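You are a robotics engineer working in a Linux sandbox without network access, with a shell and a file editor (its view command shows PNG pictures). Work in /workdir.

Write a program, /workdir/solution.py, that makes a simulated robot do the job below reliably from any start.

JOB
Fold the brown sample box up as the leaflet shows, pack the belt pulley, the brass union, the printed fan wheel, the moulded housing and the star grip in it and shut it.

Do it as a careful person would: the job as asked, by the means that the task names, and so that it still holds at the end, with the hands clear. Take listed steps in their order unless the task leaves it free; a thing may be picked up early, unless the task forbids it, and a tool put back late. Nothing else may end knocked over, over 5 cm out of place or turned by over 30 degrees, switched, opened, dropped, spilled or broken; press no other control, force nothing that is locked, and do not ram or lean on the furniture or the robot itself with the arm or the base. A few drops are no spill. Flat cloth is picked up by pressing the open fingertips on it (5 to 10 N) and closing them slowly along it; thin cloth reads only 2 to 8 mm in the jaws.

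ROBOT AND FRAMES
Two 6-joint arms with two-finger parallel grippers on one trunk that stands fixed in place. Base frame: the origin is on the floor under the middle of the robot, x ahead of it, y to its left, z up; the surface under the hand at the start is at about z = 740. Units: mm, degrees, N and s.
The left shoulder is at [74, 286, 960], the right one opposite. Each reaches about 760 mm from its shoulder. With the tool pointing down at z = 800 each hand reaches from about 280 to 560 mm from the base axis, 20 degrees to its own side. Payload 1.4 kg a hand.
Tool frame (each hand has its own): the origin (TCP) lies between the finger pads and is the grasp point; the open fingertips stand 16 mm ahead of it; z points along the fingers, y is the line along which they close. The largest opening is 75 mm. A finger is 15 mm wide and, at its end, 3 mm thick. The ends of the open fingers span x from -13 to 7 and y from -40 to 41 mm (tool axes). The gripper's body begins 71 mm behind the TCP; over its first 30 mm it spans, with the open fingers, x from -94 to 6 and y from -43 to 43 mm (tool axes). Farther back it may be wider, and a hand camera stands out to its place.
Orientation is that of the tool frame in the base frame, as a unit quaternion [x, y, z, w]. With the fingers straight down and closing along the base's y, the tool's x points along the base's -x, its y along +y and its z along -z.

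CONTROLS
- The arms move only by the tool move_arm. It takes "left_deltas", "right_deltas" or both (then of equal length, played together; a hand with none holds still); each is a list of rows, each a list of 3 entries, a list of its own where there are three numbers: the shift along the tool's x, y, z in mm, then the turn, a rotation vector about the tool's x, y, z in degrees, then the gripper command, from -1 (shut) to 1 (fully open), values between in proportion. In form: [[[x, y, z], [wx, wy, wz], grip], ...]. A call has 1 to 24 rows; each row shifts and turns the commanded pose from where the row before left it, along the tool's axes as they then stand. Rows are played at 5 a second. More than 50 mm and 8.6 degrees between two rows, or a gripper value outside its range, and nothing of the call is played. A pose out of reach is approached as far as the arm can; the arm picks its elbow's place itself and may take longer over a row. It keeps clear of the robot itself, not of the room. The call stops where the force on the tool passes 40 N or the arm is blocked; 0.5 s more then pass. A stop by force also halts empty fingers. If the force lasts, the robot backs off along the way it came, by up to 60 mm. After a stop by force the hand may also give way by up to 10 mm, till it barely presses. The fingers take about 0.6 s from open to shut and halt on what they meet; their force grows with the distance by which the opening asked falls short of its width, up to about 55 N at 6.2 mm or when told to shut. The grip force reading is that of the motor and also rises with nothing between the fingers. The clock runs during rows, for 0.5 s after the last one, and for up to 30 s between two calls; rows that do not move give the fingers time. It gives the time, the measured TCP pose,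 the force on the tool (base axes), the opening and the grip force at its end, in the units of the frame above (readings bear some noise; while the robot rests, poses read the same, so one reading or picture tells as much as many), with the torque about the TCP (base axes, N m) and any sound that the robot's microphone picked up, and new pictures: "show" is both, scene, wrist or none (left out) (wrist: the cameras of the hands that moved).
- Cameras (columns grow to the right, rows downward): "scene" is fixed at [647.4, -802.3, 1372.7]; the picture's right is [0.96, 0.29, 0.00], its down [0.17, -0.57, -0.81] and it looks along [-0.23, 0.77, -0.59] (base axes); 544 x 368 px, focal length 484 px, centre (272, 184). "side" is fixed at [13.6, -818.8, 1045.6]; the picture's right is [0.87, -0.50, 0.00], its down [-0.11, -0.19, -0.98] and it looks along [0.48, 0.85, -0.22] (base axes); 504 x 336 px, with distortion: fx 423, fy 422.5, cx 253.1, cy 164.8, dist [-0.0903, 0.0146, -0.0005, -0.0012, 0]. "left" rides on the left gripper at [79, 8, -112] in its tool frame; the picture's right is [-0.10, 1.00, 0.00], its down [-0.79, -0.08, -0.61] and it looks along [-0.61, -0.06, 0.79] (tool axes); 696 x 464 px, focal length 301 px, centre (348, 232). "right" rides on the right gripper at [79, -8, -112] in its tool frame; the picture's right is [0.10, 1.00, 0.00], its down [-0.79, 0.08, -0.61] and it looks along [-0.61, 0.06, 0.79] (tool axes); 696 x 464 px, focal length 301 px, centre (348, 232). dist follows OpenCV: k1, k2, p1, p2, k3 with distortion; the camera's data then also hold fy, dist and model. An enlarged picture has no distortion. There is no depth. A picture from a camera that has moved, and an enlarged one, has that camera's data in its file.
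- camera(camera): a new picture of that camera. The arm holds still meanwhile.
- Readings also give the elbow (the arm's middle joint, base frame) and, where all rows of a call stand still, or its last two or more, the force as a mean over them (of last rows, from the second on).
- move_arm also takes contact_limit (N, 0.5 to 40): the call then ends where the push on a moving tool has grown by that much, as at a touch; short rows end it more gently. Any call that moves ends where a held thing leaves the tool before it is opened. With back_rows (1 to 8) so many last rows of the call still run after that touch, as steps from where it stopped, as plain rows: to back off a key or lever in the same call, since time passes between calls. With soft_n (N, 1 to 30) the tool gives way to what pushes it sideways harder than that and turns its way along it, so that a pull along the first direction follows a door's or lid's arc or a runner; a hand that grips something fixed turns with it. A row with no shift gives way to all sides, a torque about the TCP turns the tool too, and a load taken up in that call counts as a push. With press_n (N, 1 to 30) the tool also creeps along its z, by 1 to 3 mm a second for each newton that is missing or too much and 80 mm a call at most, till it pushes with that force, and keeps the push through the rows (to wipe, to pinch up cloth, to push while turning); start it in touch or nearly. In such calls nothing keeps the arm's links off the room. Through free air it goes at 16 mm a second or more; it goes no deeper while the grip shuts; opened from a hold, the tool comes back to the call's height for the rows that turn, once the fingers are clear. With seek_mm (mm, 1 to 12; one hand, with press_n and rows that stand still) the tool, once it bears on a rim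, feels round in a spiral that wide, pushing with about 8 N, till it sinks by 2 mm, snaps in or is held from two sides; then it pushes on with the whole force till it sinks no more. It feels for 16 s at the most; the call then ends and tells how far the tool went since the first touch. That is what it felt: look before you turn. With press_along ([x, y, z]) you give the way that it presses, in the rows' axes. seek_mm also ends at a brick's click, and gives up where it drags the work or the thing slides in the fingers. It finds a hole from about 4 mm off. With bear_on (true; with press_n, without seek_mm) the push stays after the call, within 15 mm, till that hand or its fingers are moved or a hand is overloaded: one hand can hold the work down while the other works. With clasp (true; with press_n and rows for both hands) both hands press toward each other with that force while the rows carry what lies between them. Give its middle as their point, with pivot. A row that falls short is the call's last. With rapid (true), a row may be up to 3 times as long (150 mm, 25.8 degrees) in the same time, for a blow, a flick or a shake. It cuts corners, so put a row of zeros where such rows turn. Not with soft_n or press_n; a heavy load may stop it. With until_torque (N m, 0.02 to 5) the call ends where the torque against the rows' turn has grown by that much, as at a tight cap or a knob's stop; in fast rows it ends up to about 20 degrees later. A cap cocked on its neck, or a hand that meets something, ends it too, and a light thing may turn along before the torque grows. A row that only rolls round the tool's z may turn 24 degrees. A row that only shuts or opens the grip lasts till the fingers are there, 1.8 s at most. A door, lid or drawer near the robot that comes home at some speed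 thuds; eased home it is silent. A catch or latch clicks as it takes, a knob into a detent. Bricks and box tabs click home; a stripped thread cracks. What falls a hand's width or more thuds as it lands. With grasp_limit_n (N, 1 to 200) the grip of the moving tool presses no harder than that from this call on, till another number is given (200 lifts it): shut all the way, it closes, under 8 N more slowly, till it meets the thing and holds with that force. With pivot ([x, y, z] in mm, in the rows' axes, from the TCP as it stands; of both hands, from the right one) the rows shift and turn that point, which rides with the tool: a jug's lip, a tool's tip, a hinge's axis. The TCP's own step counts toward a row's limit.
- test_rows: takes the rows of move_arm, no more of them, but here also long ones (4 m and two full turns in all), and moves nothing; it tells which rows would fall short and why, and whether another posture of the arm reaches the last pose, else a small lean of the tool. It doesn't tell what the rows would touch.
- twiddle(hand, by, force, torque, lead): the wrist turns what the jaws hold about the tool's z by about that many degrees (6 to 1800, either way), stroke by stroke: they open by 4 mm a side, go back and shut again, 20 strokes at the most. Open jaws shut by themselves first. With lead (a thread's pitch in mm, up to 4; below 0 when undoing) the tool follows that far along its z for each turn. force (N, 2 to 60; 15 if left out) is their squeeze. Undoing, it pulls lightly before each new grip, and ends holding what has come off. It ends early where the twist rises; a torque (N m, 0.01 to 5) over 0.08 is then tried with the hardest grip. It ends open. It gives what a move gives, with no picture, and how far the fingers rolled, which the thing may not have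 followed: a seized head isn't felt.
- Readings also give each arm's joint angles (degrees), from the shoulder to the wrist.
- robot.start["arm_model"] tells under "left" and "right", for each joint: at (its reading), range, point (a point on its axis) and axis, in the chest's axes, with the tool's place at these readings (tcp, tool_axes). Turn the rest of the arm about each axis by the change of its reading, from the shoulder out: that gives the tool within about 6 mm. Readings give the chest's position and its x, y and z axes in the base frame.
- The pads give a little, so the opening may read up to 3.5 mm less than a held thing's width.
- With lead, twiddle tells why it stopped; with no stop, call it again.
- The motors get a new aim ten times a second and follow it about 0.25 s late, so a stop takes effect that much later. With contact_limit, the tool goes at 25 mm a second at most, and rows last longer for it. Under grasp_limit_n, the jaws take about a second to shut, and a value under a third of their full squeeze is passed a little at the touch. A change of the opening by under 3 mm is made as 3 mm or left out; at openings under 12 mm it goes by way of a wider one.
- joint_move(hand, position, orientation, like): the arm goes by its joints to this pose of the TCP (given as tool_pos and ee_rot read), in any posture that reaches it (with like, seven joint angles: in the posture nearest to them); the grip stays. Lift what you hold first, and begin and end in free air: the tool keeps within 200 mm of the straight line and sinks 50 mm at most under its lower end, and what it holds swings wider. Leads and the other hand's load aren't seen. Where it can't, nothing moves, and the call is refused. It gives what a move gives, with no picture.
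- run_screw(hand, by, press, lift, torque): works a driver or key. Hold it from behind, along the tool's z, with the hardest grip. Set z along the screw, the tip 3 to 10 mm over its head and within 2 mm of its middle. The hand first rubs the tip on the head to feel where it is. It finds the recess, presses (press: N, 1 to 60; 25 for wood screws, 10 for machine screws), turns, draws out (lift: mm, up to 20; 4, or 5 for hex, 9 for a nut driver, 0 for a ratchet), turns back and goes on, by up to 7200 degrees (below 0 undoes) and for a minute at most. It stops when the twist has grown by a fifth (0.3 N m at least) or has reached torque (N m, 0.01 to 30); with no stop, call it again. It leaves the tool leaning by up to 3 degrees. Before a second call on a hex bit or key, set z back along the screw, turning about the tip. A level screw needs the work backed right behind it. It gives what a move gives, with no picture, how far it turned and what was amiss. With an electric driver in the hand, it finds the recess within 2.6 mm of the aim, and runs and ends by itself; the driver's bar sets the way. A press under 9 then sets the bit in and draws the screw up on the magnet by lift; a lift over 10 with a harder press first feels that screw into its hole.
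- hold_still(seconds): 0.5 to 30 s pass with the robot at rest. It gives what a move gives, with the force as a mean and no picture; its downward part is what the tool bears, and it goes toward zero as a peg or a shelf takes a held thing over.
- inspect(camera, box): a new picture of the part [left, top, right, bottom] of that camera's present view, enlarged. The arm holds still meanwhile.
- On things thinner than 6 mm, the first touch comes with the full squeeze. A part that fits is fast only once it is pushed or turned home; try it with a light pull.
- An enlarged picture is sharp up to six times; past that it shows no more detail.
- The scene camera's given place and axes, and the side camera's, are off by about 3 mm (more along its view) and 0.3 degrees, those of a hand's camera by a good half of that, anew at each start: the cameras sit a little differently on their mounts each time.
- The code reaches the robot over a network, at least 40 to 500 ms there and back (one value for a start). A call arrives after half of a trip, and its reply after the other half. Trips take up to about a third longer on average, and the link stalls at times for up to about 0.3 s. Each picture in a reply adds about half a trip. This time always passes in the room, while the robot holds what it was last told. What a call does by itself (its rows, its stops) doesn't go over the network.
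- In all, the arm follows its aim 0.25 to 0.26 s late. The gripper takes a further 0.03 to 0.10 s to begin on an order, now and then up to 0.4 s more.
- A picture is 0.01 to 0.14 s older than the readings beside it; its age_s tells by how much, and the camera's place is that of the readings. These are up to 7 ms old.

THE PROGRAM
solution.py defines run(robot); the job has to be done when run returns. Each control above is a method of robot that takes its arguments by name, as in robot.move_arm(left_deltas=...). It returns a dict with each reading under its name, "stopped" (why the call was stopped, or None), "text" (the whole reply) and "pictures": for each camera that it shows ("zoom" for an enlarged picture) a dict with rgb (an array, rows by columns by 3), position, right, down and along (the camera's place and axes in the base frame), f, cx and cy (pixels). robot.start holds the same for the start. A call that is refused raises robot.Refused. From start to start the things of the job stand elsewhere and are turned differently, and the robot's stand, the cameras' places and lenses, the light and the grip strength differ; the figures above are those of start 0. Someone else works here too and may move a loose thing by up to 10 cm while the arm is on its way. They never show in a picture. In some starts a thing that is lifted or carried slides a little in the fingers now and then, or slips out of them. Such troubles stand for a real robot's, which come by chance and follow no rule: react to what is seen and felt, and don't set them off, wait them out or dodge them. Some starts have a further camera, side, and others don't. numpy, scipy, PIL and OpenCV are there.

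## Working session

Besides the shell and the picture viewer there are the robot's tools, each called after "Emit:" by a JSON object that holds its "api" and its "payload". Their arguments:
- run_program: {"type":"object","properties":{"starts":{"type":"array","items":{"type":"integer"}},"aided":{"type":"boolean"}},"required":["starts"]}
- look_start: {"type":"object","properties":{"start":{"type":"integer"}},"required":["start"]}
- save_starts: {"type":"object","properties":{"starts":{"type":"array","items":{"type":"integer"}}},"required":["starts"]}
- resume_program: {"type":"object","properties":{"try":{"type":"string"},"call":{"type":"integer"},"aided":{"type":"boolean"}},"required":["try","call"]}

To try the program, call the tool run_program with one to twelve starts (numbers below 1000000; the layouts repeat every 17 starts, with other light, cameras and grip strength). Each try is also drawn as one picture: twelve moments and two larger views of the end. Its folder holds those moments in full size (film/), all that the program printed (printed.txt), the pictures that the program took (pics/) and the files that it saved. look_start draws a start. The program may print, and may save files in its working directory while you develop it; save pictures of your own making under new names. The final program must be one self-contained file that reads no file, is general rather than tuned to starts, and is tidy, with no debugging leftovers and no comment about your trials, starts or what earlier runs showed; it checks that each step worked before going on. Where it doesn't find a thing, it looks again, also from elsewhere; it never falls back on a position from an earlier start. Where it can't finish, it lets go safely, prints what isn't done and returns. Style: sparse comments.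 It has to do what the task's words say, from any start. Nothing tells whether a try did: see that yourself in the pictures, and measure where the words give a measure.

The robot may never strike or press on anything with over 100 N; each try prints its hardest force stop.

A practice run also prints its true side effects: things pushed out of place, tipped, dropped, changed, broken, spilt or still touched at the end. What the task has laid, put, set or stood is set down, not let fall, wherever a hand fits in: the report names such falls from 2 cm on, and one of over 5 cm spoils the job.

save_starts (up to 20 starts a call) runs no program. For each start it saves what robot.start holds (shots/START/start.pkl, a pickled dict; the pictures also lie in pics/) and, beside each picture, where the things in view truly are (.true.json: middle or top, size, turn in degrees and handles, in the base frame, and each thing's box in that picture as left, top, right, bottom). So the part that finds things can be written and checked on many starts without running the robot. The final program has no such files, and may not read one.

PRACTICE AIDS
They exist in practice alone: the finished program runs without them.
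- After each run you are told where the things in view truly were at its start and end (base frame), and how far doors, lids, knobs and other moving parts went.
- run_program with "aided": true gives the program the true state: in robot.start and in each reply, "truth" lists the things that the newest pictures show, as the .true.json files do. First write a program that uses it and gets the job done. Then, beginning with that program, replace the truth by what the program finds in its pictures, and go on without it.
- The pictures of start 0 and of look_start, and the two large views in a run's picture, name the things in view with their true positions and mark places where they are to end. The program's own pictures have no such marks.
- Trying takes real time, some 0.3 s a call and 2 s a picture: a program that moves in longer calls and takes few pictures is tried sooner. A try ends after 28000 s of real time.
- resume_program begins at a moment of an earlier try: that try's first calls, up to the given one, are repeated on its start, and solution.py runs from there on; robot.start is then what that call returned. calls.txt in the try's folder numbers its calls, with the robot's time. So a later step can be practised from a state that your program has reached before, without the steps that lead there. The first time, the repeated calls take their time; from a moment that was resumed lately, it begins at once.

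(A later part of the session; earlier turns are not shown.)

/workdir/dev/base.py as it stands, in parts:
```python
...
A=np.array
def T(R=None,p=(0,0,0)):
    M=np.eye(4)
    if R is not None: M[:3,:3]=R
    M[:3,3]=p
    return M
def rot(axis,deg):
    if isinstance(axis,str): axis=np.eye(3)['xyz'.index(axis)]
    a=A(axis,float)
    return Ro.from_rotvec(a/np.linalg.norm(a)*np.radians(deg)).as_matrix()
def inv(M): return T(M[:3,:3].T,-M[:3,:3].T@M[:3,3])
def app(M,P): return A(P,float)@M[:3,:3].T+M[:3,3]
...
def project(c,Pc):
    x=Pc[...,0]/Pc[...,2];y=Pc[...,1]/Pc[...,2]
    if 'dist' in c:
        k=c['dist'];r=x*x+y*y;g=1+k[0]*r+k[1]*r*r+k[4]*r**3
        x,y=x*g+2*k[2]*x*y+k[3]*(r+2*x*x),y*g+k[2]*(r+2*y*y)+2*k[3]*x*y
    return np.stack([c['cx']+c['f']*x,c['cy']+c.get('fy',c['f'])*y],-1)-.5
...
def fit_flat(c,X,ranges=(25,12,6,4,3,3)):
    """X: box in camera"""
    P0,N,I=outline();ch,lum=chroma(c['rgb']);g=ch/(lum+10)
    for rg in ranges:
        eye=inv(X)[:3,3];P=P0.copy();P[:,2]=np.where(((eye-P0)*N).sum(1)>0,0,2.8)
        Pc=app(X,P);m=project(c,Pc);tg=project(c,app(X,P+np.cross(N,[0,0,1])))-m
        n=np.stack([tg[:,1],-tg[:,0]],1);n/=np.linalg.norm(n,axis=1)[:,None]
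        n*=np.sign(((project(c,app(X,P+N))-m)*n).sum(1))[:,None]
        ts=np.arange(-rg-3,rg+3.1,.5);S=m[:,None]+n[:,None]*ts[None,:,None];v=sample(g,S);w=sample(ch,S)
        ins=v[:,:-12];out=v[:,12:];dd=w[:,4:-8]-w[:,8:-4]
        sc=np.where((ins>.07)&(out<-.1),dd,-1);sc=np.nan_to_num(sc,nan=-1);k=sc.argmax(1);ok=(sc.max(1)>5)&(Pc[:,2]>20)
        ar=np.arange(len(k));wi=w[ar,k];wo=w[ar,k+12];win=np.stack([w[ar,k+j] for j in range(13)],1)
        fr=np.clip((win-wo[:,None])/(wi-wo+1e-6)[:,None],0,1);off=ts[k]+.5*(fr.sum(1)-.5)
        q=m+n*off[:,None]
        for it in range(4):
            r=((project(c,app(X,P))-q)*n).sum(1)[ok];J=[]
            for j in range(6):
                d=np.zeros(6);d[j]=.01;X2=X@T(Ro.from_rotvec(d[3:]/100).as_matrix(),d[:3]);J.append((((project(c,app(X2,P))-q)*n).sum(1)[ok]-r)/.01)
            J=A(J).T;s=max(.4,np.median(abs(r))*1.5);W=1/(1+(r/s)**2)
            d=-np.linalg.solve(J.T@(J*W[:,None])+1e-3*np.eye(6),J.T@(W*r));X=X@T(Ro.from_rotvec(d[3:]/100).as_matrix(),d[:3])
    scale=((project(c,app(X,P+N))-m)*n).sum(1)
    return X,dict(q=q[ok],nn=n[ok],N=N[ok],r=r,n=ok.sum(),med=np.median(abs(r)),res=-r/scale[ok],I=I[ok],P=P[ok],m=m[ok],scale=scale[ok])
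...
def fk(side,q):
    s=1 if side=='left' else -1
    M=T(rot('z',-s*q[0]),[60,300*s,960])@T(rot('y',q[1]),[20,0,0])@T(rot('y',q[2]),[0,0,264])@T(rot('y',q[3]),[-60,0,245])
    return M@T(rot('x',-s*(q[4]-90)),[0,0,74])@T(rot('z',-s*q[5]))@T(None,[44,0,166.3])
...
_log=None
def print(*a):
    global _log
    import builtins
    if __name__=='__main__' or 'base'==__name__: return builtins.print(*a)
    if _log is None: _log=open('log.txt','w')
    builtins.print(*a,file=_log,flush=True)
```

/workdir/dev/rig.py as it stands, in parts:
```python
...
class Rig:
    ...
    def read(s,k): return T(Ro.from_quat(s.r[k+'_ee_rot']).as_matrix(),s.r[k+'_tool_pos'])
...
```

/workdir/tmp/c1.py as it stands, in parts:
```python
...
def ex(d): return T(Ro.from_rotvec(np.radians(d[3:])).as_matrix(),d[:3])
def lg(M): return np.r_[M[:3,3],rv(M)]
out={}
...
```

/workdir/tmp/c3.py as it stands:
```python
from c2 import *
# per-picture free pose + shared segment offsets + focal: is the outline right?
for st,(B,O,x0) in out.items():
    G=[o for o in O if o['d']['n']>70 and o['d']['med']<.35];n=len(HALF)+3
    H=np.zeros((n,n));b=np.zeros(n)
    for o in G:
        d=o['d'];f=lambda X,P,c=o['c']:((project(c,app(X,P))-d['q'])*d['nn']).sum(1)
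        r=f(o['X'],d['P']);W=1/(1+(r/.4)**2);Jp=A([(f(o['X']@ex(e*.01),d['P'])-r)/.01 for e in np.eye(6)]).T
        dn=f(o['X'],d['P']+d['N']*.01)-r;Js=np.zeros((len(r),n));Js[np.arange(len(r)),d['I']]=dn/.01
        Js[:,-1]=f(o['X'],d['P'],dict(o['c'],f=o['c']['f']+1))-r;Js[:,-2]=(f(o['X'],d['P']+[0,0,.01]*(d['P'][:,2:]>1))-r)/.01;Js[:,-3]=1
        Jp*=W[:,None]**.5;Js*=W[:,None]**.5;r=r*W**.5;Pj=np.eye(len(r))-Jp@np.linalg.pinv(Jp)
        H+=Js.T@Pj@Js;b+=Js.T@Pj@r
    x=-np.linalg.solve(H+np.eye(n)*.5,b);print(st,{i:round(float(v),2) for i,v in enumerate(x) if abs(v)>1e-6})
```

View /workdir/tmp/a.png

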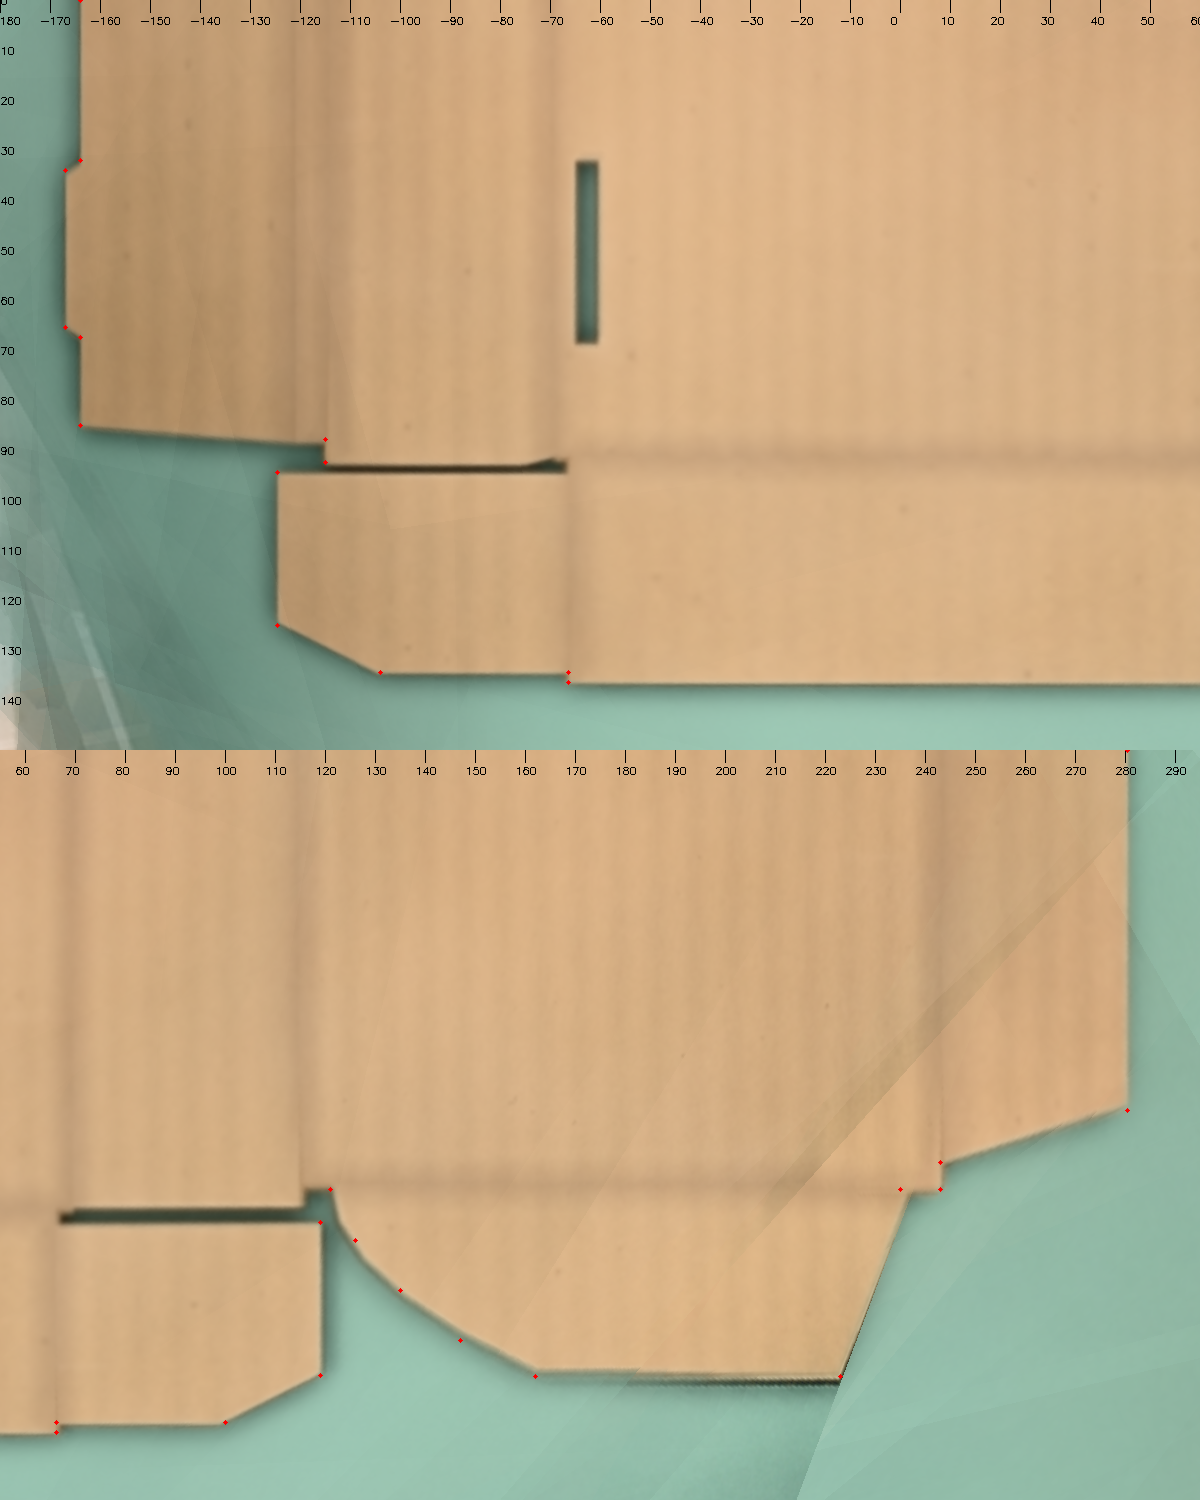

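```bash
cd /workdir; python3 - <<'E'
import re
s=open('dev/base.py').read()
s=re.sub(r'HALF=\[.*\n','HALF=[(-163.9,0),(-163.9,32),(-166.9,34),(-166.9,65.5),(-163.9,67.5),(-163.9,85.3),(-121.3,88.8),(-115,88.8),(-115,92.7),None,(-124.4,94.4),(-124.4,124.8),(-104,134.8),(-66.3,134.8),(-66.3,136.8),(66.3,136.8),(66.3,134.8),(100,134.8),(119.2,124.8),(119.2,94.4),None,(121.5,87.8),(123,94.5),(127.5,101.5),(135,108.5),(147,116.7),(162,124.4),(223,124.4),(236.5,88.3),(243,88.3),(243,83),(280.4,71.8),(280.4,0)]\n',s)
s=s.replace('>0,0,2.8)','>0,1.,2.8)')
open('dev/base.py','w').write(s)
E
cd tmp; python3 c1.py; sed -i "s/\[:,2:\]>1/[:,2:]>2/" c3.py; python3 c3.py
cat > c5.py <<'E'
from c2 import *
for st,(B,O,x0) in out.items():
    for o in O:
        d=o['d'];f=lambda X:((project(o['c'],app(X,d['P']))-d['q'])*d['nn']).sum(1)
        r=f(o['X']);W=1/(1+(r/.4)**2);J=A([(f(ex(e*.01)@o['X'])-r)/.01 for e in np.eye(6)]).T
        C=np.linalg.inv(J.T@(J*W[:,None]))*.25**2*12;o['sd']=np.sqrt(np.diag(C));o['L']=np.linalg.cholesky(np.linalg.inv(C+np.diag([.3,.3,.3,.06,.06,.06])**2)).T
print(np.median([o['sd'] for o in O],0))
for use in ([],['flex'],['flex','base'],['flex','gain'],['flex','lash'],['flex','dir'],['flex','link'],['flex','tilt']):
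    print(use)
    for st,(B,O,x0) in out.items():
      for k in ('left','right'):
        G=[o for o in O if o['k']==k and o['d']['n']>70 and o['d']['med']<.35]
        def pred(x,o):
            q=o['q']+x[:6];Bs=np.eye(4);l=np.zeros(6);t=l
            for j,u in enumerate(use):
                y=x[15+6*j:21+6*j]
                if u=='flex': q=q+y*o['g']*.1
                if u=='gain': q=q+y*(o['q']-[0,30,100,40,90,0])*.01
                if u=='lash': q=q+y*np.tanh(o['g']/.05)
                if u=='dir': q=q+y*o['dir']
                if u=='link': l=y
                if u=='tilt': t=y
                if u=='base': c=T(None,[60,300*(1 if k=='left' else -1),960]);Bs=c@ex(y)@inv(c)
            s=1 if k=='left' else -1
            M=T(rot('z',-s*q[0]),[60,300*s,960])@T(rot('x',t[0])@rot('y',q[1]),[20+l[0],l[5],0])@T(rot('x',t[1])@rot('z',t[2])@rot('y',q[2]),[0,0,264+l[1]])@T(rot('x',t[3])@rot('z',t[4])@rot('y',q[3]),[-60,0,245+l[2]])@T(rot('x',-s*(q[4]-90))@rot('y',t[5]),[l[4],0,74+l[3]])@T(rot('z',-s*q[5]))@T(None,[44,0,166.3])
            return inv(Bs@M@o['H']@ex(x[6:12]))@B@ex(A([x[12],x[13],0,0,0,x[14]]))
        def res(x): return np.concatenate([o['L']@lg(pred(x,o)@inv(o['X'])) for o in G]+[x*np.r_[[.1]*6,[.3]*3,[3]*3,3,3,3,[.1]*6*len(use)]])
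        z=least_squares(res,np.zeros(15+6*len(use)),loss='soft_l1',max_nfev=10);x=z.x
        R=A([lg(inv(o['H'])*0+o['H']@pred(x,o)@inv(o['X'])@inv(o['H'])) for o in G]);print(st,k[0],round(z.cost),np.median(abs(R),0)*1.5,*(('dq',x[:6],'cam',x[6:12]) if len(use)<2 else ()),x[15:])
E
time python3 c5.py
```

```text
0 60 [7.  6.4 0.9] 
 [-1.3  0.3  0.1  1.   1.  -2.7  0.4 -0.1  3.2  0.2 -0.1 -0. ] 
 [ 1.1 -0.2  0.2 -1.9 -0.   0.3  1.1 -0.7 -2.4 -0.2 -0.1 -0.1]
[0.54 0.82 1.   0.2  0.19 0.19]
7 60 [ 11.88 -13.22  -2.16] 
 [ 1.44  0.1  -0.48 -3.79 -2.46  1.08 -0.66 -0.59  3.47 -0.15 -0.04 -0.02] 
 [-1.54 -0.29  0.86  0.    2.96 -2.19  0.05  0.31 -1.75 -0.1  -0.1  -0.08]
[0.77 0.91 0.84 0.16 0.16 0.19]
12 60 [-4.68  3.38  0.47] 
 [-1.15  0.18  0.31  1.65 -0.32  0.55 -0.24 -2.05 -0.45 -0.1   0.07  0.06] 
 [ 0.48 -0.16  0.62 -0.23  0.34  0.1   2.14 -1.36 -2.69  0.11  0.03 -0.02]
[0.78 0.69 0.93 0.15 0.17 0.17]
0 {0: -0.08, 2: -0.07, 4: -0.09, 5: 0.36, 10: -0.13, 11: 0.12, 12: 0.16, 14: 0.09, 16: 0.18, 17: -0.01, 18: 0.09, 23: 0.19, 24: 0.17, 25: 0.02, 26: 0.02, 27: -0.08, 30: -0.43, 31: 0.05, 33: -0.1, 34: -0.12, 35: 0.14}
7 {0: -0.07, 2: -0.02, 4: -0.02, 5: 0.36, 10: -0.15, 11: 0.06, 12: 0.13, 14: 0.05, 16: 0.15, 17: -0.04, 18: 0.08, 23: 0.14, 24: 0.14, 25: -0.01, 26: -0.0, 27: -0.06, 30: -0.39, 31: 0.07, 33: 0.07, 34: -0.51, 35: 0.11}
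12 {0: -0.04, 2: -0.03, 4: -0.05, 5: 0.36, 10: -0.11, 11: 0.1, 12: 0.13, 14: 0.04, 16: 0.14, 17: -0.03, 18: 0.02, 23: 0.08, 24: 0.08, 25: -0.05, 26: -0.01, 27: -0.04, 30: -0.45, 31: 0.08, 33: 0.09, 34: -0.42, 35: 0.05}
[0.51 0.42 0.15 0.08 0.08 0.05]
[]
0 l 233 [1.31 0.72 1.14 0.11 0.21 0.21] dq [-0.66  0.04  0.62  0.8   0.83 -3.13] cam [ 0.12 -0.26  3.51  0.18  0.05  0.01] []
0 r 180 [1.08 0.68 0.88 0.14 0.14 0.16] dq [ 0.21 -0.55  1.08 -2.32 -0.14 -0.16] cam [ 1.22 -0.07 -3.21 -0.2  -0.22 -0.18] []
7 l 282 [1.16 1.91 0.68 0.08 0.16 0.14] dq [ 0.4  -0.79  1.91 -5.22 -2.55  1.  ] cam [-0.84  1.56  0.53 -0.13 -0.15  0.18] []
7 r 205 [1.15 0.77 0.84 0.12 0.19 0.17] dq [ 0.42 -0.35  0.98 -0.1   2.88 -2.4 ] cam [-0.11  0.34 -1.76 -0.09 -0.11 -0.1 ] []
12 l 200 [0.77 0.94 0.67 0.13 0.17 0.24] dq [-0.73  0.17  0.38  1.51 -0.39  0.42] cam [-0.   -1.78 -0.42 -0.06  0.05 -0.01] []
12 r 184 [0.71 0.72 0.85 0.13 0.18 0.19] dq [-0.26 -0.25  0.78 -0.35  0.27 -0.07] cam [ 2.13 -1.39 -2.55  0.13  0.02 -0.02] []
['flex']
0 l 229 [1.67 0.76 0.99 0.12 0.26 0.21] dq [-0.7  -0.39  0.44  0.87  0.81 -3.07] cam [ 0.12 -0.66  3.79  0.19  0.03  0.06] [-0.    0.4   0.03  2.83  1.25 -0.03]
0 r 141 [0.76 0.54 0.68 0.11 0.12 0.14] dq [ 0.23 -0.7   0.04 -2.28 -0.09  0.01] cam [ 0.86 -0.24 -3.01 -0.2  -0.11 -0.23] [ 0.    0.12  2.04  3.44 -1.06  0.04]
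7 l 264 [1.19 1.47 0.84 0.22 0.14 0.13] dq [ 0.39 -1.28  1.31 -5.39 -2.56  0.96] cam [-0.88  2.02 -0.36 -0.09 -0.09  0.12] [-0.    0.55  1.54 -1.    2.81  0.07]
7 r 191 [1.13 0.86 1.02 0.11 0.13 0.15] dq [ 0.49 -0.09 -0.05 -0.03  2.9  -2.2 ] cam [-0.35  0.09 -1.55 -0.08 -0.08 -0.11] [ 0.   -0.24  1.9   2.49  0.46  0.11]
12 l 189 [0.88 1.07 0.78 0.14 0.19 0.22] dq [-1.07  0.45 -0.38  1.6  -0.41  0.34] cam [-0.07 -2.01 -0.13 -0.06  0.06  0.  ] [-0.   -0.19  1.08  3.17 -0.56  0.03]
12 r 176 [0.78 0.76 0.91 0.11 0.16 0.19] dq [-0.27 -0.27  0.25 -0.29  0.27 -0.05] cam [ 2.04 -1.65 -2.29  0.15  0.02 -0.01] [0.   0.07 0.64 3.38 0.54 1.93]
['flex', 'base']
0 l 101 [0.89 0.63 0.54 0.07 0.07 0.14] [-0.    0.16  0.45  3.57  1.91  0.11  3.36 -3.59 -1.03  0.41 -1.17  0.17]
0 r 104 [0.75 0.35 0.56 0.09 0.08 0.16] [-0.    0.3   1.17  2.62  0.07  0.03 -2.71 -1.46 -0.24 -0.34 -0.48  0.13]
7 l 336 [1.77 2.04 1.22 0.15 0.18 0.18] [ 0.    0.08  1.06 -0.14  0.19  0.01 -1.68  1.54 -0.75  0.34 -0.02 -0.22]
7 r 116 [1.17 0.39 0.46 0.16 0.09 0.17] [-0.   -0.06  0.79  1.72  0.96  0.01  1.46  1.59 -0.   -0.29 -0.97  0.48]
12 l 88 [0.71 0.55 0.44 0.06 0.05 0.17] [-0.    0.12  1.53  4.53 10.83  2.49  7.27  0.06  0.05  0.19 -1.17  0.31]
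12 r 74 [0.52 0.48 0.28 0.06 0.06 0.13] [-0.    0.3   0.77  2.78  5.46  0.38  1.32 -0.27 -0.28 -0.15 -1.17 -0.04]
['flex', 'gain']
0 l 219 [1.59 0.68 1.13 0.15 0.24 0.24] [ 0.    3.39 -1.36  6.35  1.16 -2.14 -0.61 -1.86  1.24  0.95 -0.36  0.02]
0 r 132 [0.76 0.55 0.78 0.11 0.09 0.12] [ 0.   -0.31  2.08  1.44  0.02  0.03  0.12  0.12 -0.55 -0.7   0.23 -0.13]
7 l 327 [1.62 2.06 0.94 0.17 0.14 0.18] [-0.   -0.46  1.26 -0.09  0.12  0.    0.44  0.79 -0.72 -0.25 -1.26  0.02]
7 r 247 [1.57 1.   0.63 0.29 0.26 0.18] [-0.    0.02 -0.    0.08 -0.01  0.   -0.19 -0.23  0.19 -0.14  0.17 -0.05]
12 l 171 [0.77 1.11 0.8  0.15 0.17 0.2 ] [-0.    0.9   1.04  2.05  3.8   0.52 -0.9  -1.18  0.56  0.3   0.39  0.09]
12 r 164 [0.7  0.7  0.87 0.12 0.12 0.19] [-0.    0.48  2.22 -2.82 28.52 -0.3  -0.57 -0.67  0.05 -0.93  2.64 -0.01]
['flex', 'lash']
0 l 235 [2.07 0.66 0.99 0.13 0.24 0.22] [ 0.    0.28 -0.29  0.7  -0.16 -0.    0.   -0.13  0.23  0.11  0.03 -0.19]
0 r 146 [0.99 0.56 0.6  0.11 0.15 0.17] [ 0.    0.45  1.21  0.26  0.04  0.    0.   -0.71  0.47  0.16  0.04  0.39]
7 l 236 [1.1  1.11 0.72 0.15 0.15 0.14] [ 0.    0.8   0.93 -0.66  1.24  0.    0.   -0.98  0.89  0.08  0.28  0.55]
7 r 198 [1.34 0.95 0.77 0.09 0.14 0.17] [ 0.   -0.33  0.91  0.22 -0.36  0.   -0.    0.24 -0.38  0.18  0.01  0.3 ]
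12 l 196 [0.84 1.19 0.91 0.18 0.19 0.21] [-0.   -0.28 -0.42  0.25 -0.12 -0.   -0.    0.45 -0.17  0.13 -0.06 -0.18]
12 r 168 [0.59 0.58 0.91 0.08 0.13 0.18] [-0.    0.09  0.11  2.31 -5.11 -0.06 -0.   -0.12  0.23  0.09  0.17  0.17]
['flex', 'dir']
0 l 180 [0.66 0.73 0.95 0.16 0.28 0.12] [ 0.    0.5   0.16  4.42  4.8  -0.17 -0.12 -0.06 -0.02  0.   -0.02 -0.07]
0 r 134 [0.74 0.53 0.49 0.1  0.15 0.08] [-0.    0.28  1.51  0.8   0.07  0.01 -0.08 -0.01 -0.03 -0.06 -0.02 -0.06]
7 l 341 [2.21 1.83 0.86 0.23 0.14 0.14] [-0.    0.24  1.41 -0.26  0.35  0.01 -0.08 -0.   -0.03  0.01 -0.17 -0.  ]
7 r 153 [0.72 0.99 0.61 0.15 0.13 0.1 ] [ 0.    0.15  0.1   0.34 -0.06  0.   -0.16 -0.02  0.05 -0.06  0.03 -0.03]
12 l 150 [0.74 0.81 0.84 0.1  0.15 0.09] [-0.   -0.13  1.17  2.06 -0.31  1.85 -0.11  0.    0.   -0.04  0.01 -0.05]
12 r 136 [0.61 0.65 0.82 0.11 0.15 0.13] [-0.   -0.1   1.96  2.4  -0.02  1.48 -0.1   0.    0.06 -0.04 -0.   -0.05]
['flex', 'link']
0 l 223 [1.14 0.92 1.12 0.11 0.24 0.21] [ 0.    0.16  0.4   2.11  1.68 -0.04  0.23  1.65  0.99 -0.51 -1.08  0.47]
0 r 171 [1.01 0.6  0.54 0.15 0.18 0.16] [-0.    0.27  1.13  0.78  0.05  0.01 -1.05 -0.32 -0.96 -0.47  0.54  0.47]
7 l 229 [0.93 0.94 0.69 0.14 0.14 0.15] [ 0.    0.51  0.62  0.2   0.96  0.02 -2.43 -2.   -1.85  0.95  1.96  0.11]
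7 r 177 [1.29 0.64 0.91 0.09 0.1  0.17] [ 0.   -0.08  1.48  1.96  0.69  0.2   2.44 -0.13  0.34 -1.12 -0.14  4.37]
12 l 185 [0.95 0.71 0.9  0.13 0.17 0.21] [-0.    0.08  0.59  4.38  0.92  1.37  2.93 -0.25 -0.7   0.03 -0.95 -1.89]
12 r 169 [0.68 0.51 1.   0.11 0.15 0.2 ] [-0.    0.25 -0.12  3.54  1.61  2.78  6.11 -1.46 -2.44 -0.76  1.82  2.3 ]
['flex', 'tilt']
0 l 310 [1.43 1.3  0.96 0.22 0.2  0.19] [ 0.    0.26 -0.42  0.13 -0.04 -0.    0.63  0.03 -0.03 -0.27  0.11  0.22]
0 r 128 [0.6  0.59 0.58 0.09 0.11 0.12] [ 0.    0.05  1.84  3.55 -3.35  0.05 -0.01  0.15 -0.37  0.21 -0.12  0.05]
7 l 341 [1.62 2.32 1.01 0.21 0.19 0.19] [ 0.    0.43  1.45 -0.17  0.44  0.01 -0.57  0.14  0.04 -0.28  0.28  0.32]
7 r 170 [1.35 0.48 1.09 0.13 0.14 0.21] [-0.   -0.18  1.25  2.32 -0.8  -0.02 -0.62  0.51  0.49  0.36  0.18  0.11]
12 l 166 [0.91 0.9  0.78 0.13 0.15 0.13] [ 0.   -0.2   1.05  2.21  0.19 -0.37 -0.36 -0.23  0.21 -0.6   0.35  0.14]
12 r 147 [0.63 0.66 0.84 0.09 0.11 0.13] [ 0.    0.11  0.29  3.15 -0.95 -1.74 -0.56  0.02 -0.17  0.24  0.1   0.14]
real	1m46.921s
user	1m45.222s
sys	0m0.135s
```

```bash
cd /workdir/tmp; cat > c6.py <<'E'
exec(open('c5.py').read().split("print(np.median")[0])
names=['dq']*6+['cam']*6+['box']*3+['flex']*6+['base']*6+['dir']*6+['link']*6+['tilt']*6+['gain']*6+['lash']*6
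def pred(x,o,B):
    k=o['k'];s=1 if k=='left' else -1;fl,ba,di,l,t,ga,la=x[15:].reshape(-1,6);t=t*s*1;t[5]*=s
    q=o['q']+x[:6]+fl*o['g']*.1+di*o['dir']+ga*(o['q']-[0,30,100,40,90,0])*.01+la*np.tanh(o['g']/.05)
    M=T(None,[60,300*s,960])@ex(ba*[1,s,1,s,1,0])@T(rot('z',-s*q[0]))@T(rot('x',t[0])@rot('y',q[1]),[20+l[0],l[5]*s,0])@T(rot('x',t[1])@rot('z',t[2])@rot('y',q[2]),[0,0,264+l[1]])@T(rot('x',t[3])@rot('z',t[4])@rot('y',q[3]),[-60,0,245+l[2]])@T(rot('x',-s*(q[4]-90))@rot('y',t[5]),[l[4],0,74+l[3]])@T(rot('z',-s*q[5]))@T(None,[44,0,166.3])
    return inv(M@o['H']@ex(x[6:12]))@B@ex(A([x[12],x[13],0,0,0,x[14]]))
names=A(names);n=len(names);L=[]
for st,(B,O,x0) in out.items():
    for k in ('left','right'):
        G=[o for o in O if o['k']==k];x=np.zeros(n);x[:12]=x0[3:15] if k=='left' else x0[15:];x[0]=0
        f=lambda x:np.concatenate([lg(pred(x,o,B)@inv(o['X'])) for o in G]);r=f(x);J=A([(f(x+e*.01)-r)/.01 for e in np.eye(n)]).T
        L.append((st,k,G,r-J@x,J))
pickle.dump((names,[(st,k,[dict(L=o['L'],H=o['H'],q=o['q'],qc=o['qc'],g=o['g'],dir=o['dir']) for o in G],r,J) for st,k,G,r,J in L]),open('lin.pkl','wb'))
E
python3 c6.py; cat > c7.py <<'E'
import sys,pickle;sys.path.insert(0,'/workdir/dev')
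from base import *
from scipy.linalg import block_diag
np.set_printoptions(precision=2)
names,L=pickle.load(open('lin.pkl','rb'));n=len(names)
def fit(shared,own,show=False):
    sh=np.isin(names,shared);ow=np.isin(names,['dq','cam','box']+own);pr=np.full(n,.1);pr[6:9]=.3;pr[9:12]=3;pr[12:15]=3
    W=[block_diag(*[o['L'] for o in G]) for _,_,G,_,_ in L]
    J=np.hstack([np.vstack([w@l[4][:,sh] for w,l in zip(W,L)]),block_diag(*[w@l[4][:,ow] for w,l in zip(W,L)])]);r=np.concatenate([w@l[3] for w,l in zip(W,L)]);P=np.r_[pr[sh],np.tile(pr[ow],6)]
    w=np.ones(len(r))
    for i in range(6): x=-np.linalg.solve(J.T@(J*w[:,None])+np.diag(P**2),J.T@(w*r));e=r+J@x;w=1/np.sqrt(1+e*e)
    print(shared,own,'cost',round((np.sqrt(1+e*e)-1).sum()/6),x[:sh.sum()])
    if show:
        for l,y in zip(L,x[sh.sum():].reshape(6,-1)):
            R=(l[3]+l[4][:,sh]@x[:sh.sum()]+l[4][:,ow]@y).reshape(-1,6);print('  ',l[0],l[1],y,np.median(abs(R),0)*1.5)
fit([],[])
for u in ('flex','base','dir','link','tilt','gain','lash'): fit([u],[])
for u in ('base','link','tilt','gain','lash'): fit(['flex','dir',u],[])
for u in ('base','link','tilt','gain','lash','flex'): fit(['flex','dir','base'],[u])
fit(['flex','dir','base'],[],True)
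E
python3 c7.py
```

```text
[] [] cost 239 []
['flex'] [] cost 226 [ 0.    0.12  1.42  3.55  2.5  12.35]
['base'] [] cost 179 [-0.71 -1.71 -0.32  0.44 -0.72 -0.  ]
['dir'] [] cost 204 [-0.12 -0.01 -0.   -0.04 -0.01 -0.04]
['link'] [] cost 233 [ 1.99 -1.55 -1.24 -2.43  0.53 -2.38]
['tilt'] [] cost 222 [ 0.39 -0.2   0.17 -0.23  0.01  0.15]
['gain'] [] cost 226 [-0.51 -0.85 -0.98 -0.95 -0.13 -0.04]
['lash'] [] cost 226 [ 0.   -0.18  0.58  0.15  0.05  0.3 ]
['flex', 'dir', 'base'] [] cost 113 [ 0.    0.29  1.05  4.17  8.01 14.99 -1.69 -1.35 -0.74  0.14 -1.16 -0.   -0.11 -0.03 -0.02 -0.04 -0.02 -0.03]
['flex', 'dir', 'link'] [] cost 188 [-0.    0.14  1.1   3.25  2.29  8.67 -0.11 -0.02  0.   -0.02 -0.   -0.05  1.7  -0.89 -1.06 -0.1   0.06 -1.89]
['flex', 'dir', 'tilt'] [] cost 174 [ 0.    0.09  1.49  2.95  2.16  0.24 -0.11 -0.01  0.   -0.03 -0.   -0.03  0.49 -0.1   0.03 -0.16 -0.02  0.03]
['flex', 'dir', 'gain'] [] cost 188 [-0.   -0.07  1.76  1.35 25.22  0.9  -0.12 -0.01  0.01 -0.03 -0.01 -0.04  0.04 -0.02 -0.31 -0.54  2.21 -0.04]
['flex', 'dir', 'lash'] [] cost 188 [-0.    0.11  1.09  1.52 -0.21 -0.25 -0.11 -0.01  0.01 -0.03 -0.   -0.04  0.   -0.22  0.09  0.09  0.07  0.12]
['flex', 'dir', 'base'] ['base'] cost 42 [ 0.    0.34  0.67  4.49  6.91 18.36 -2.09  0.26 -0.44  0.17 -0.93 -0.   -0.11 -0.02 -0.01 -0.02 -0.02 -0.03]
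['flex', 'dir', 'base'] ['link'] cost 63 [ 0.    0.33  0.92  4.33  8.05 15.54 -1.78 -0.06 -0.38  0.13 -1.21 -0.   -0.11 -0.03 -0.02 -0.02 -0.02 -0.03]
['flex', 'dir', 'base'] ['tilt'] cost 110 [-0.    0.3   0.96  4.15  7.75  7.68 -1.6  -1.19 -0.85  0.15 -1.16 -0.   -0.11 -0.03 -0.02 -0.03 -0.02 -0.03]
['flex', 'dir', 'base'] ['gain'] cost 83 [-0.    0.23  0.78  4.8  25.74  9.1  -1.76 -0.34 -0.14  0.09 -1.26 -0.   -0.11 -0.03 -0.01 -0.02 -0.03 -0.03]
['flex', 'dir', 'base'] ['lash'] cost 101 [ 0.    0.35  0.55  3.03  5.52  0.03 -1.74 -1.36 -1.01  0.06 -1.27 -0.   -0.11 -0.02 -0.01 -0.03 -0.02 -0.03]
['flex', 'dir', 'base'] ['flex'] cost 99 [ 0.    0.2   0.95  3.19  8.17 13.32 -1.76 -0.84 -0.34  0.11 -1.24 -0.   -0.11 -0.03 -0.02 -0.03 -0.02 -0.03]
['flex', 'dir', 'base'] [] cost 113 [ 0.    0.29  1.05  4.17  8.01 14.99 -1.69 -1.35 -0.74  0.14 -1.16 -0.   -0.11 -0.03 -0.02 -0.04 -0.02 -0.03]
   0 left [-0.57  1.04 -1.11  1.23  0.2  -2.64  0.73 -0.35  3.54  0.27 -0.07 -0.1  -0.6   2.1   0.12] [1.12 0.63 0.33 0.11 0.11 0.09]
   0 right [ 0.06 -0.05  0.93 -2.59 -0.64  0.26  0.66  0.36 -4.01 -0.17 -0.12 -0.11  2.14  0.05  0.06] [1.03 0.65 0.4  0.1  0.07 0.04]
   7 left [ 0.28 -1.29  3.16 -6.14 -3.24  1.35 -0.92  2.02 -0.76 -0.13 -0.11  0.01  2.31 -1.15 -0.96] [1.98 1.94 1.46 0.1  0.11 0.08]
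   7 right [ 0.73  0.97 -1.23  0.87  2.23 -1.92 -0.63 -1.05 -0.62 -0.05 -0.06 -0.03 -0.45 -0.86 -0.06] [0.59 0.43 0.34 0.08 0.12 0.06]
   12 left [-1.42  1.32 -1.54  2.35 -1.01  0.75  0.12 -3.08  0.64 -0.03  0.04  0.03 -1.31  0.95  0.85] [0.74 0.72 0.42 0.08 0.06 0.06]
   12 right [-0.48  0.54 -0.34 -0.18 -0.48  0.23  1.9  -1.4  -3.3   0.21  0.02 -0.04  0.03  0.1  -0.43] [0.31 0.4  0.18 0.09 0.04 0.06]
```

```bash
cd /workdir/tmp; cat >> c7.py <<'E'
print();fit(['flex','dir','base'],['base'],True)
E
python3 c7.py | tail -7; cat > f1.py <<'E'
import sys,pickle;sys.path.insert(0,'/workdir/dev')
from base import *
out=pickle.load(open('/workdir/tmp/cal1.pkl','rb'));R=[]
for st,(B,O,x) in out.items():
    R.append(np.hstack([cv2.resize(np.median([o['c']['rgb'] for o in O if o['k']==k],0).astype(np.uint8)[165:300,200:500],None,fx=2.6,fy=2.6,interpolation=cv2.INTER_CUBIC) for k in ('left','right')]))
print(np.round(O[0]['H'],4).tolist(),np.round(O[-1]['H'],4).tolist(),O[0]['c']['f'])
cv2.imwrite('a.png',np.vstack(R)[...,::-1])
E
python3 f1.py
```

```text
['flex', 'dir', 'base'] ['base'] cost 42 [ 0.    0.34  0.67  4.49  6.91 18.36 -2.09  0.26 -0.44  0.17 -0.93 -0.   -0.11 -0.02 -0.01 -0.02 -0.02 -0.03]
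   0 left [-0.46  0.92 -0.16  0.92  0.07 -2.58  0.71 -0.06  2.63  0.21 -0.07 -0.06 -0.    0.01  0.    4.66 -4.24 -0.94 -0.1  -0.59 -0.  ] [0.46 0.4  0.31 0.08 0.1  0.08]
   0 right [ 0.07  0.47 -0.1  -2.02 -0.64  0.32  0.77 -0.34 -2.54 -0.16 -0.11 -0.1   0.01 -0.    0.01 -4.91  1.69  0.55 -0.03 -0.21 -0.  ] [0.28 0.31 0.19 0.09 0.07 0.05]
   7 left [ -0.6   -0.18  -0.74  -4.07  -3.     1.25  -0.55  -0.66   3.22  -0.07  -0.08  -0.03   0.02   0.    -0.08 -16.65   5.76   1.4    0.29   0.54  -0.  ] [0.34 0.57 0.23 0.07 0.08 0.06]
   7 right [ 0.74  0.55 -0.28  0.5   2.26 -1.97 -0.51 -0.32 -1.59 -0.07 -0.06 -0.04 -0.   -0.01  0.    3.52 -3.88 -0.88 -0.05 -0.23 -0.  ] [0.28 0.28 0.27 0.09 0.1  0.08]
   12 left [-0.6   0.52 -0.16  1.7  -1.06  0.77  0.07 -2.22 -0.84 -0.05  0.05  0.03 -0.01  0.    0.04  8.86 -0.4  -0.62  0.14 -0.09 -0.  ] [0.34 0.29 0.27 0.05 0.05 0.06]
   12 right [-0.05  0.77 -0.35 -0.14 -0.5   0.25  1.87 -1.48 -3.19  0.18  0.03 -0.03 -0.    0.   -0.02  2.44  1.33  0.06 -0.08 -0.35 -0.  ] [0.27 0.33 0.19 0.06 0.05 0.06]
[[-0.098, -0.7871, -0.6089, 78.0871], [0.9952, -0.0764, -0.0613, 7.4169], [0.0017, -0.612, 0.7908, -111.4597], [0.0, 0.0, 0.0, 1.0]] [[0.0967, -0.7876, -0.6085, 79.0254], [0.9953, 0.0752, 0.0609, -7.5546], [-0.0022, -0.6116, 0.7911, -112.2972], [0.0, 0.0, 0.0, 1.0]] 301.3
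```

View /workdir/tmp/a.png

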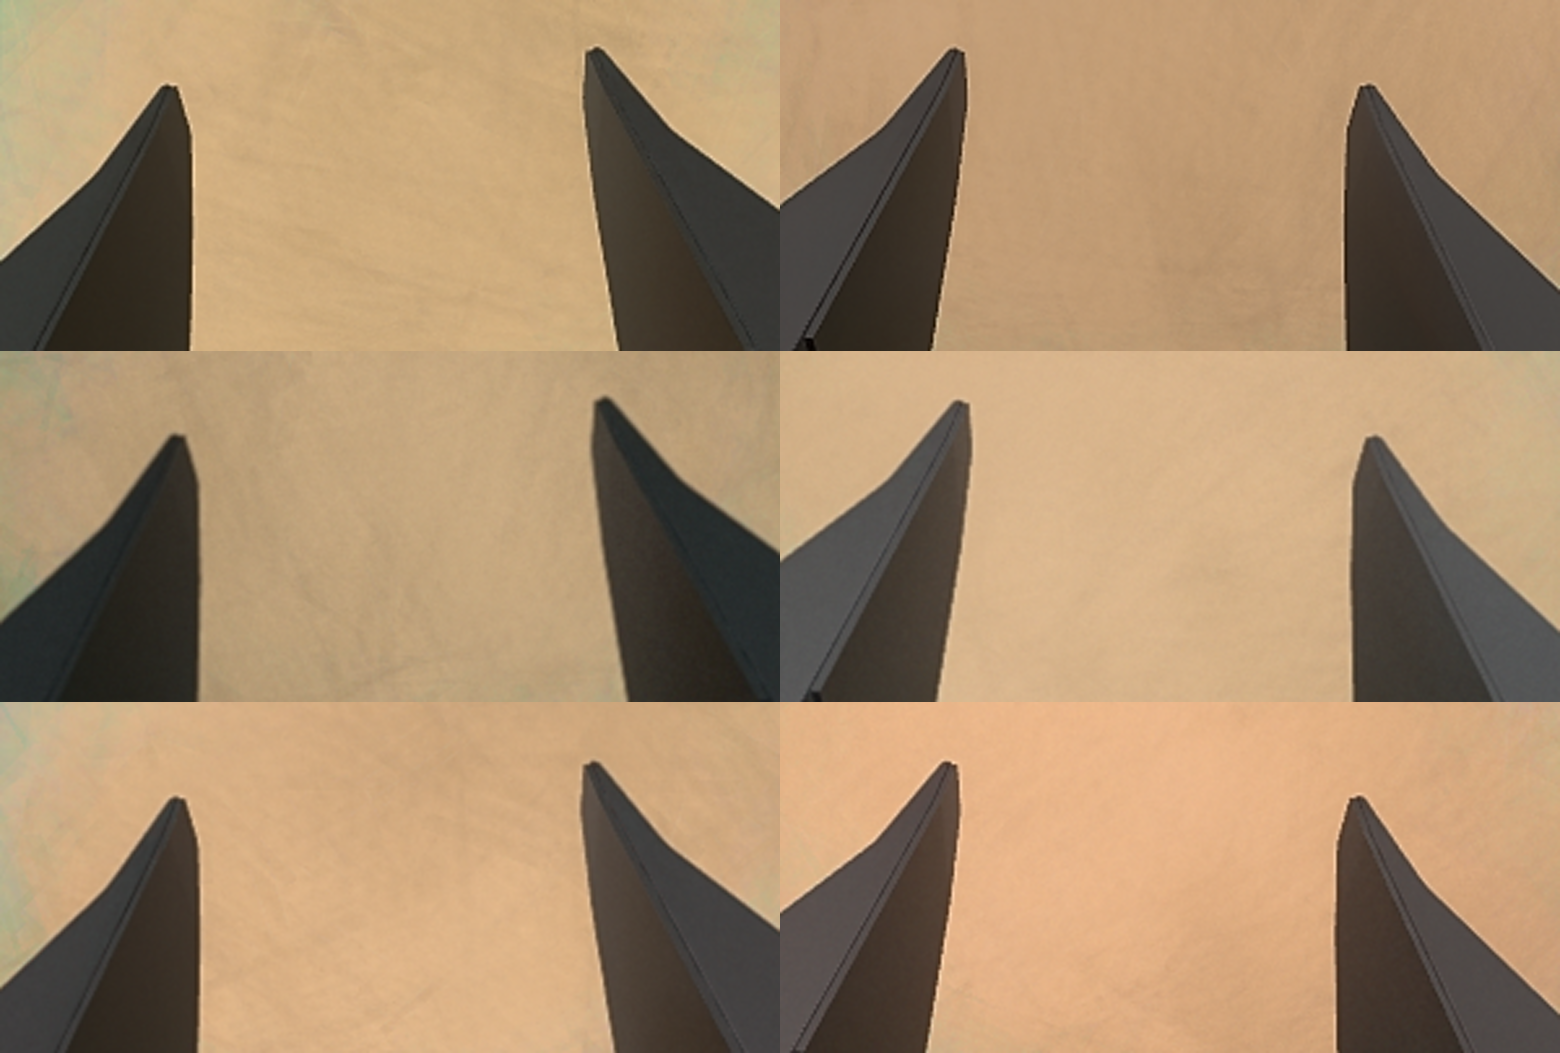

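```bash
cd /workdir
cd tmp; cat > f2.py <<'E'
import sys,pickle;sys.path.insert(0,'/workdir/dev')
from base import *
np.set_printoptions(precision=2)
def ex(d): return T(Ro.from_rotvec(np.radians(d[3:])).as_matrix(),d[:3])
out=pickle.load(open('/workdir/tmp/cal1.pkl','rb'))
cam=A([[0.71,-0.06,2.63,0.21,-0.07,-0.06],[0.77,-0.34,-2.54,-0.16,-0.11,-0.1],[-0.55,-0.66,3.22,-0.07,-0.08,-0.03],[-0.51,-0.32,-1.59,-0.07,-0.06,-0.04],[0.07,-2.22,-0.84,-0.05,0.05,0.03],[1.87,-1.48,-3.19,0.18,0.03,-0.03]])
def tip(c,m):
    u,v=np.round(m).astype(int);w=c['rgb'][v-16:v+16,u-20:u+21].astype(float).mean(2)
    lo,hi=np.percentile(w,4),np.percentile(w,70)
    if hi<2*lo+20: return None
    d=cv2.resize(w,None,fx=4,fy=4,interpolation=cv2.INTER_LINEAR)<(lo+hi)/2
    wd=d.sum(1)/4;i=np.argmax(wd>=8)
    if wd[:8].any() or i==0 or i>110: return None
    rows=np.arange(i-4,i+5);cc=(d[rows]*np.arange(d.shape[1])).sum()/d[rows].sum();p=np.polyfit(wd[rows],rows,1)
    return A([u-20+(cc-1.5)/4,v-16+(np.polyval(p,8)-1.5)/4])
i=0
for st,(B,O,x) in out.items():
    for k in ('left','right'):
        G=[o for o in O if o['k']==k];H=G[0]['H']@ex(cam[i]);i+=1;c=G[0]['c'];rays=[]
        for y in (-39,39):
            m=project(c,app(inv(G[0]['H']),[4,y,14]));t=[tip(o['c'],m) for o in G];t=A([a for a in t if a is not None]);p=np.median(t,0)
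            rays.append(H[:3,:3]@np.r_[(p+.5-[348,232])/c['f'],1]);print(len(t),t.std(0),end=' ')
        P=[H[:3,3]+r*(78/(rays[1][1]-rays[0][1])) for r in rays];print(st,k,*P)
E
python3 f2.py
```

```text
Traceback (most recent call last):
  File "/workdir/tmp/f2.py", line 22, in <module>
    rays.append(H[:3,:3]@np.r_[(p+.5-[348,232])/c['f'],1]);print(len(t),t.std(0),end=' ')
                                                           ~~~~~^^^^^^^^^^^^^^^^^^^^^^^^^
TypeError: print() got an unexpected keyword argument 'end'
```

```bash
cd /workdir/tmp; sed -i "s/def print(\*a):/def print(*a,**kw):/; s/builtins.print(\*a)/builtins.print(*a,**kw)/" ../dev/base.py; python3 f2.py
```

```text
26 [2.96 1.42] 23 [0.09 0.1 ] 0 left [  6.64 -37.63  12.05] [ 4.45 40.37 16.31]
27 [0.08 0.13] 22 [0.07 0.42] 0 right [  3.84 -39.54  15.69] [ 6.18 38.46 11.55]
26 [1.62 0.71] 21 [0.08 0.15] 7 left [  5.74 -37.83  11.91] [ 3.32 40.17 16.14]
16 [2.36 0.57] 19 [1.76 0.57] 7 right [  3.8  -40.2   15.43] [ 6.18 37.8  11.51]
23 [2.81 2.49] 17 [0.13 0.13] 12 left [  5.62 -38.77  12.72] [ 3.21 39.23 16.84]
26 [0.11 0.22] 23 [1.41 0.78] 12 right [  4.6  -39.79  15.77] [ 7.07 38.21 11.62]
```

```bash
cd /workdir; cd tmp; cat > c8.py <<'E'
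import sys,pickle;sys.path.insert(0,'/workdir/dev')
from base import *
np.set_printoptions(precision=2)
names,L=pickle.load(open('lin.pkl','rb'))
for st,k,G,_,_ in L:
    e=A([o['q']-o['qc'] for o in G[1:]]);d=A([o['dir'] for o in G[1:]]);g=A([o['g'] for o in G[1:]]);R=[]
    for j in range(6):
        X=np.stack([d[:,j],np.ones(len(d))],1);x=np.linalg.lstsq(X,e[:,j],rcond=None)[0];R.append([*x,(e[:,j]-X@x).std()])
    R=A(R);print(st,k,'dir',R[:,0],'bias',R[:,1],'sd',R[:,2])
print(g.mean(0),g.std(0))
E
python3 c8.py
```

```text
0 left dir [-0.11 -0.42 -0.24 -0.29 -0.32 -0.23] bias [-0.08  0.01  0.02  0.09  0.06  0.01] sd [0.1  0.24 0.4  0.29 0.16 0.19]
0 right dir [-0.13 -0.37 -0.11 -0.06 -0.3  -0.28] bias [ 0.09  0.07  0.05 -0.09 -0.03  0.07] sd [0.1  0.18 0.3  0.3  0.1  0.13]
7 left dir [-0.09 -0.44 -0.28 -0.26 -0.32 -0.18] bias [-0.07  0.06  0.03 -0.02  0.03 -0.03] sd [0.08 0.19 0.3  0.31 0.12 0.18]
7 right dir [-0.16 -0.36 -0.21 -0.24 -0.28 -0.24] bias [-0.04  0.02  0.    0.03 -0.   -0.02] sd [0.11 0.13 0.18 0.24 0.14 0.18]
12 left dir [-0.06 -0.46 -0.23 -0.21 -0.26 -0.12] bias [ 0.03 -0.03  0.2  -0.15 -0.04  0.  ] sd [0.18 0.25 0.33 0.27 0.13 0.21]
12 right dir [-0.11 -0.39 -0.22 -0.3  -0.27 -0.22] bias [-0.01 -0.01  0.13 -0.16 -0.03  0.16] sd [0.16 0.25 0.33 0.28 0.13 0.2 ]
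[ 0.   10.46  4.95  0.24  0.06 -0.  ] [0.   1.35 0.34 0.27 0.22 0.01]
```

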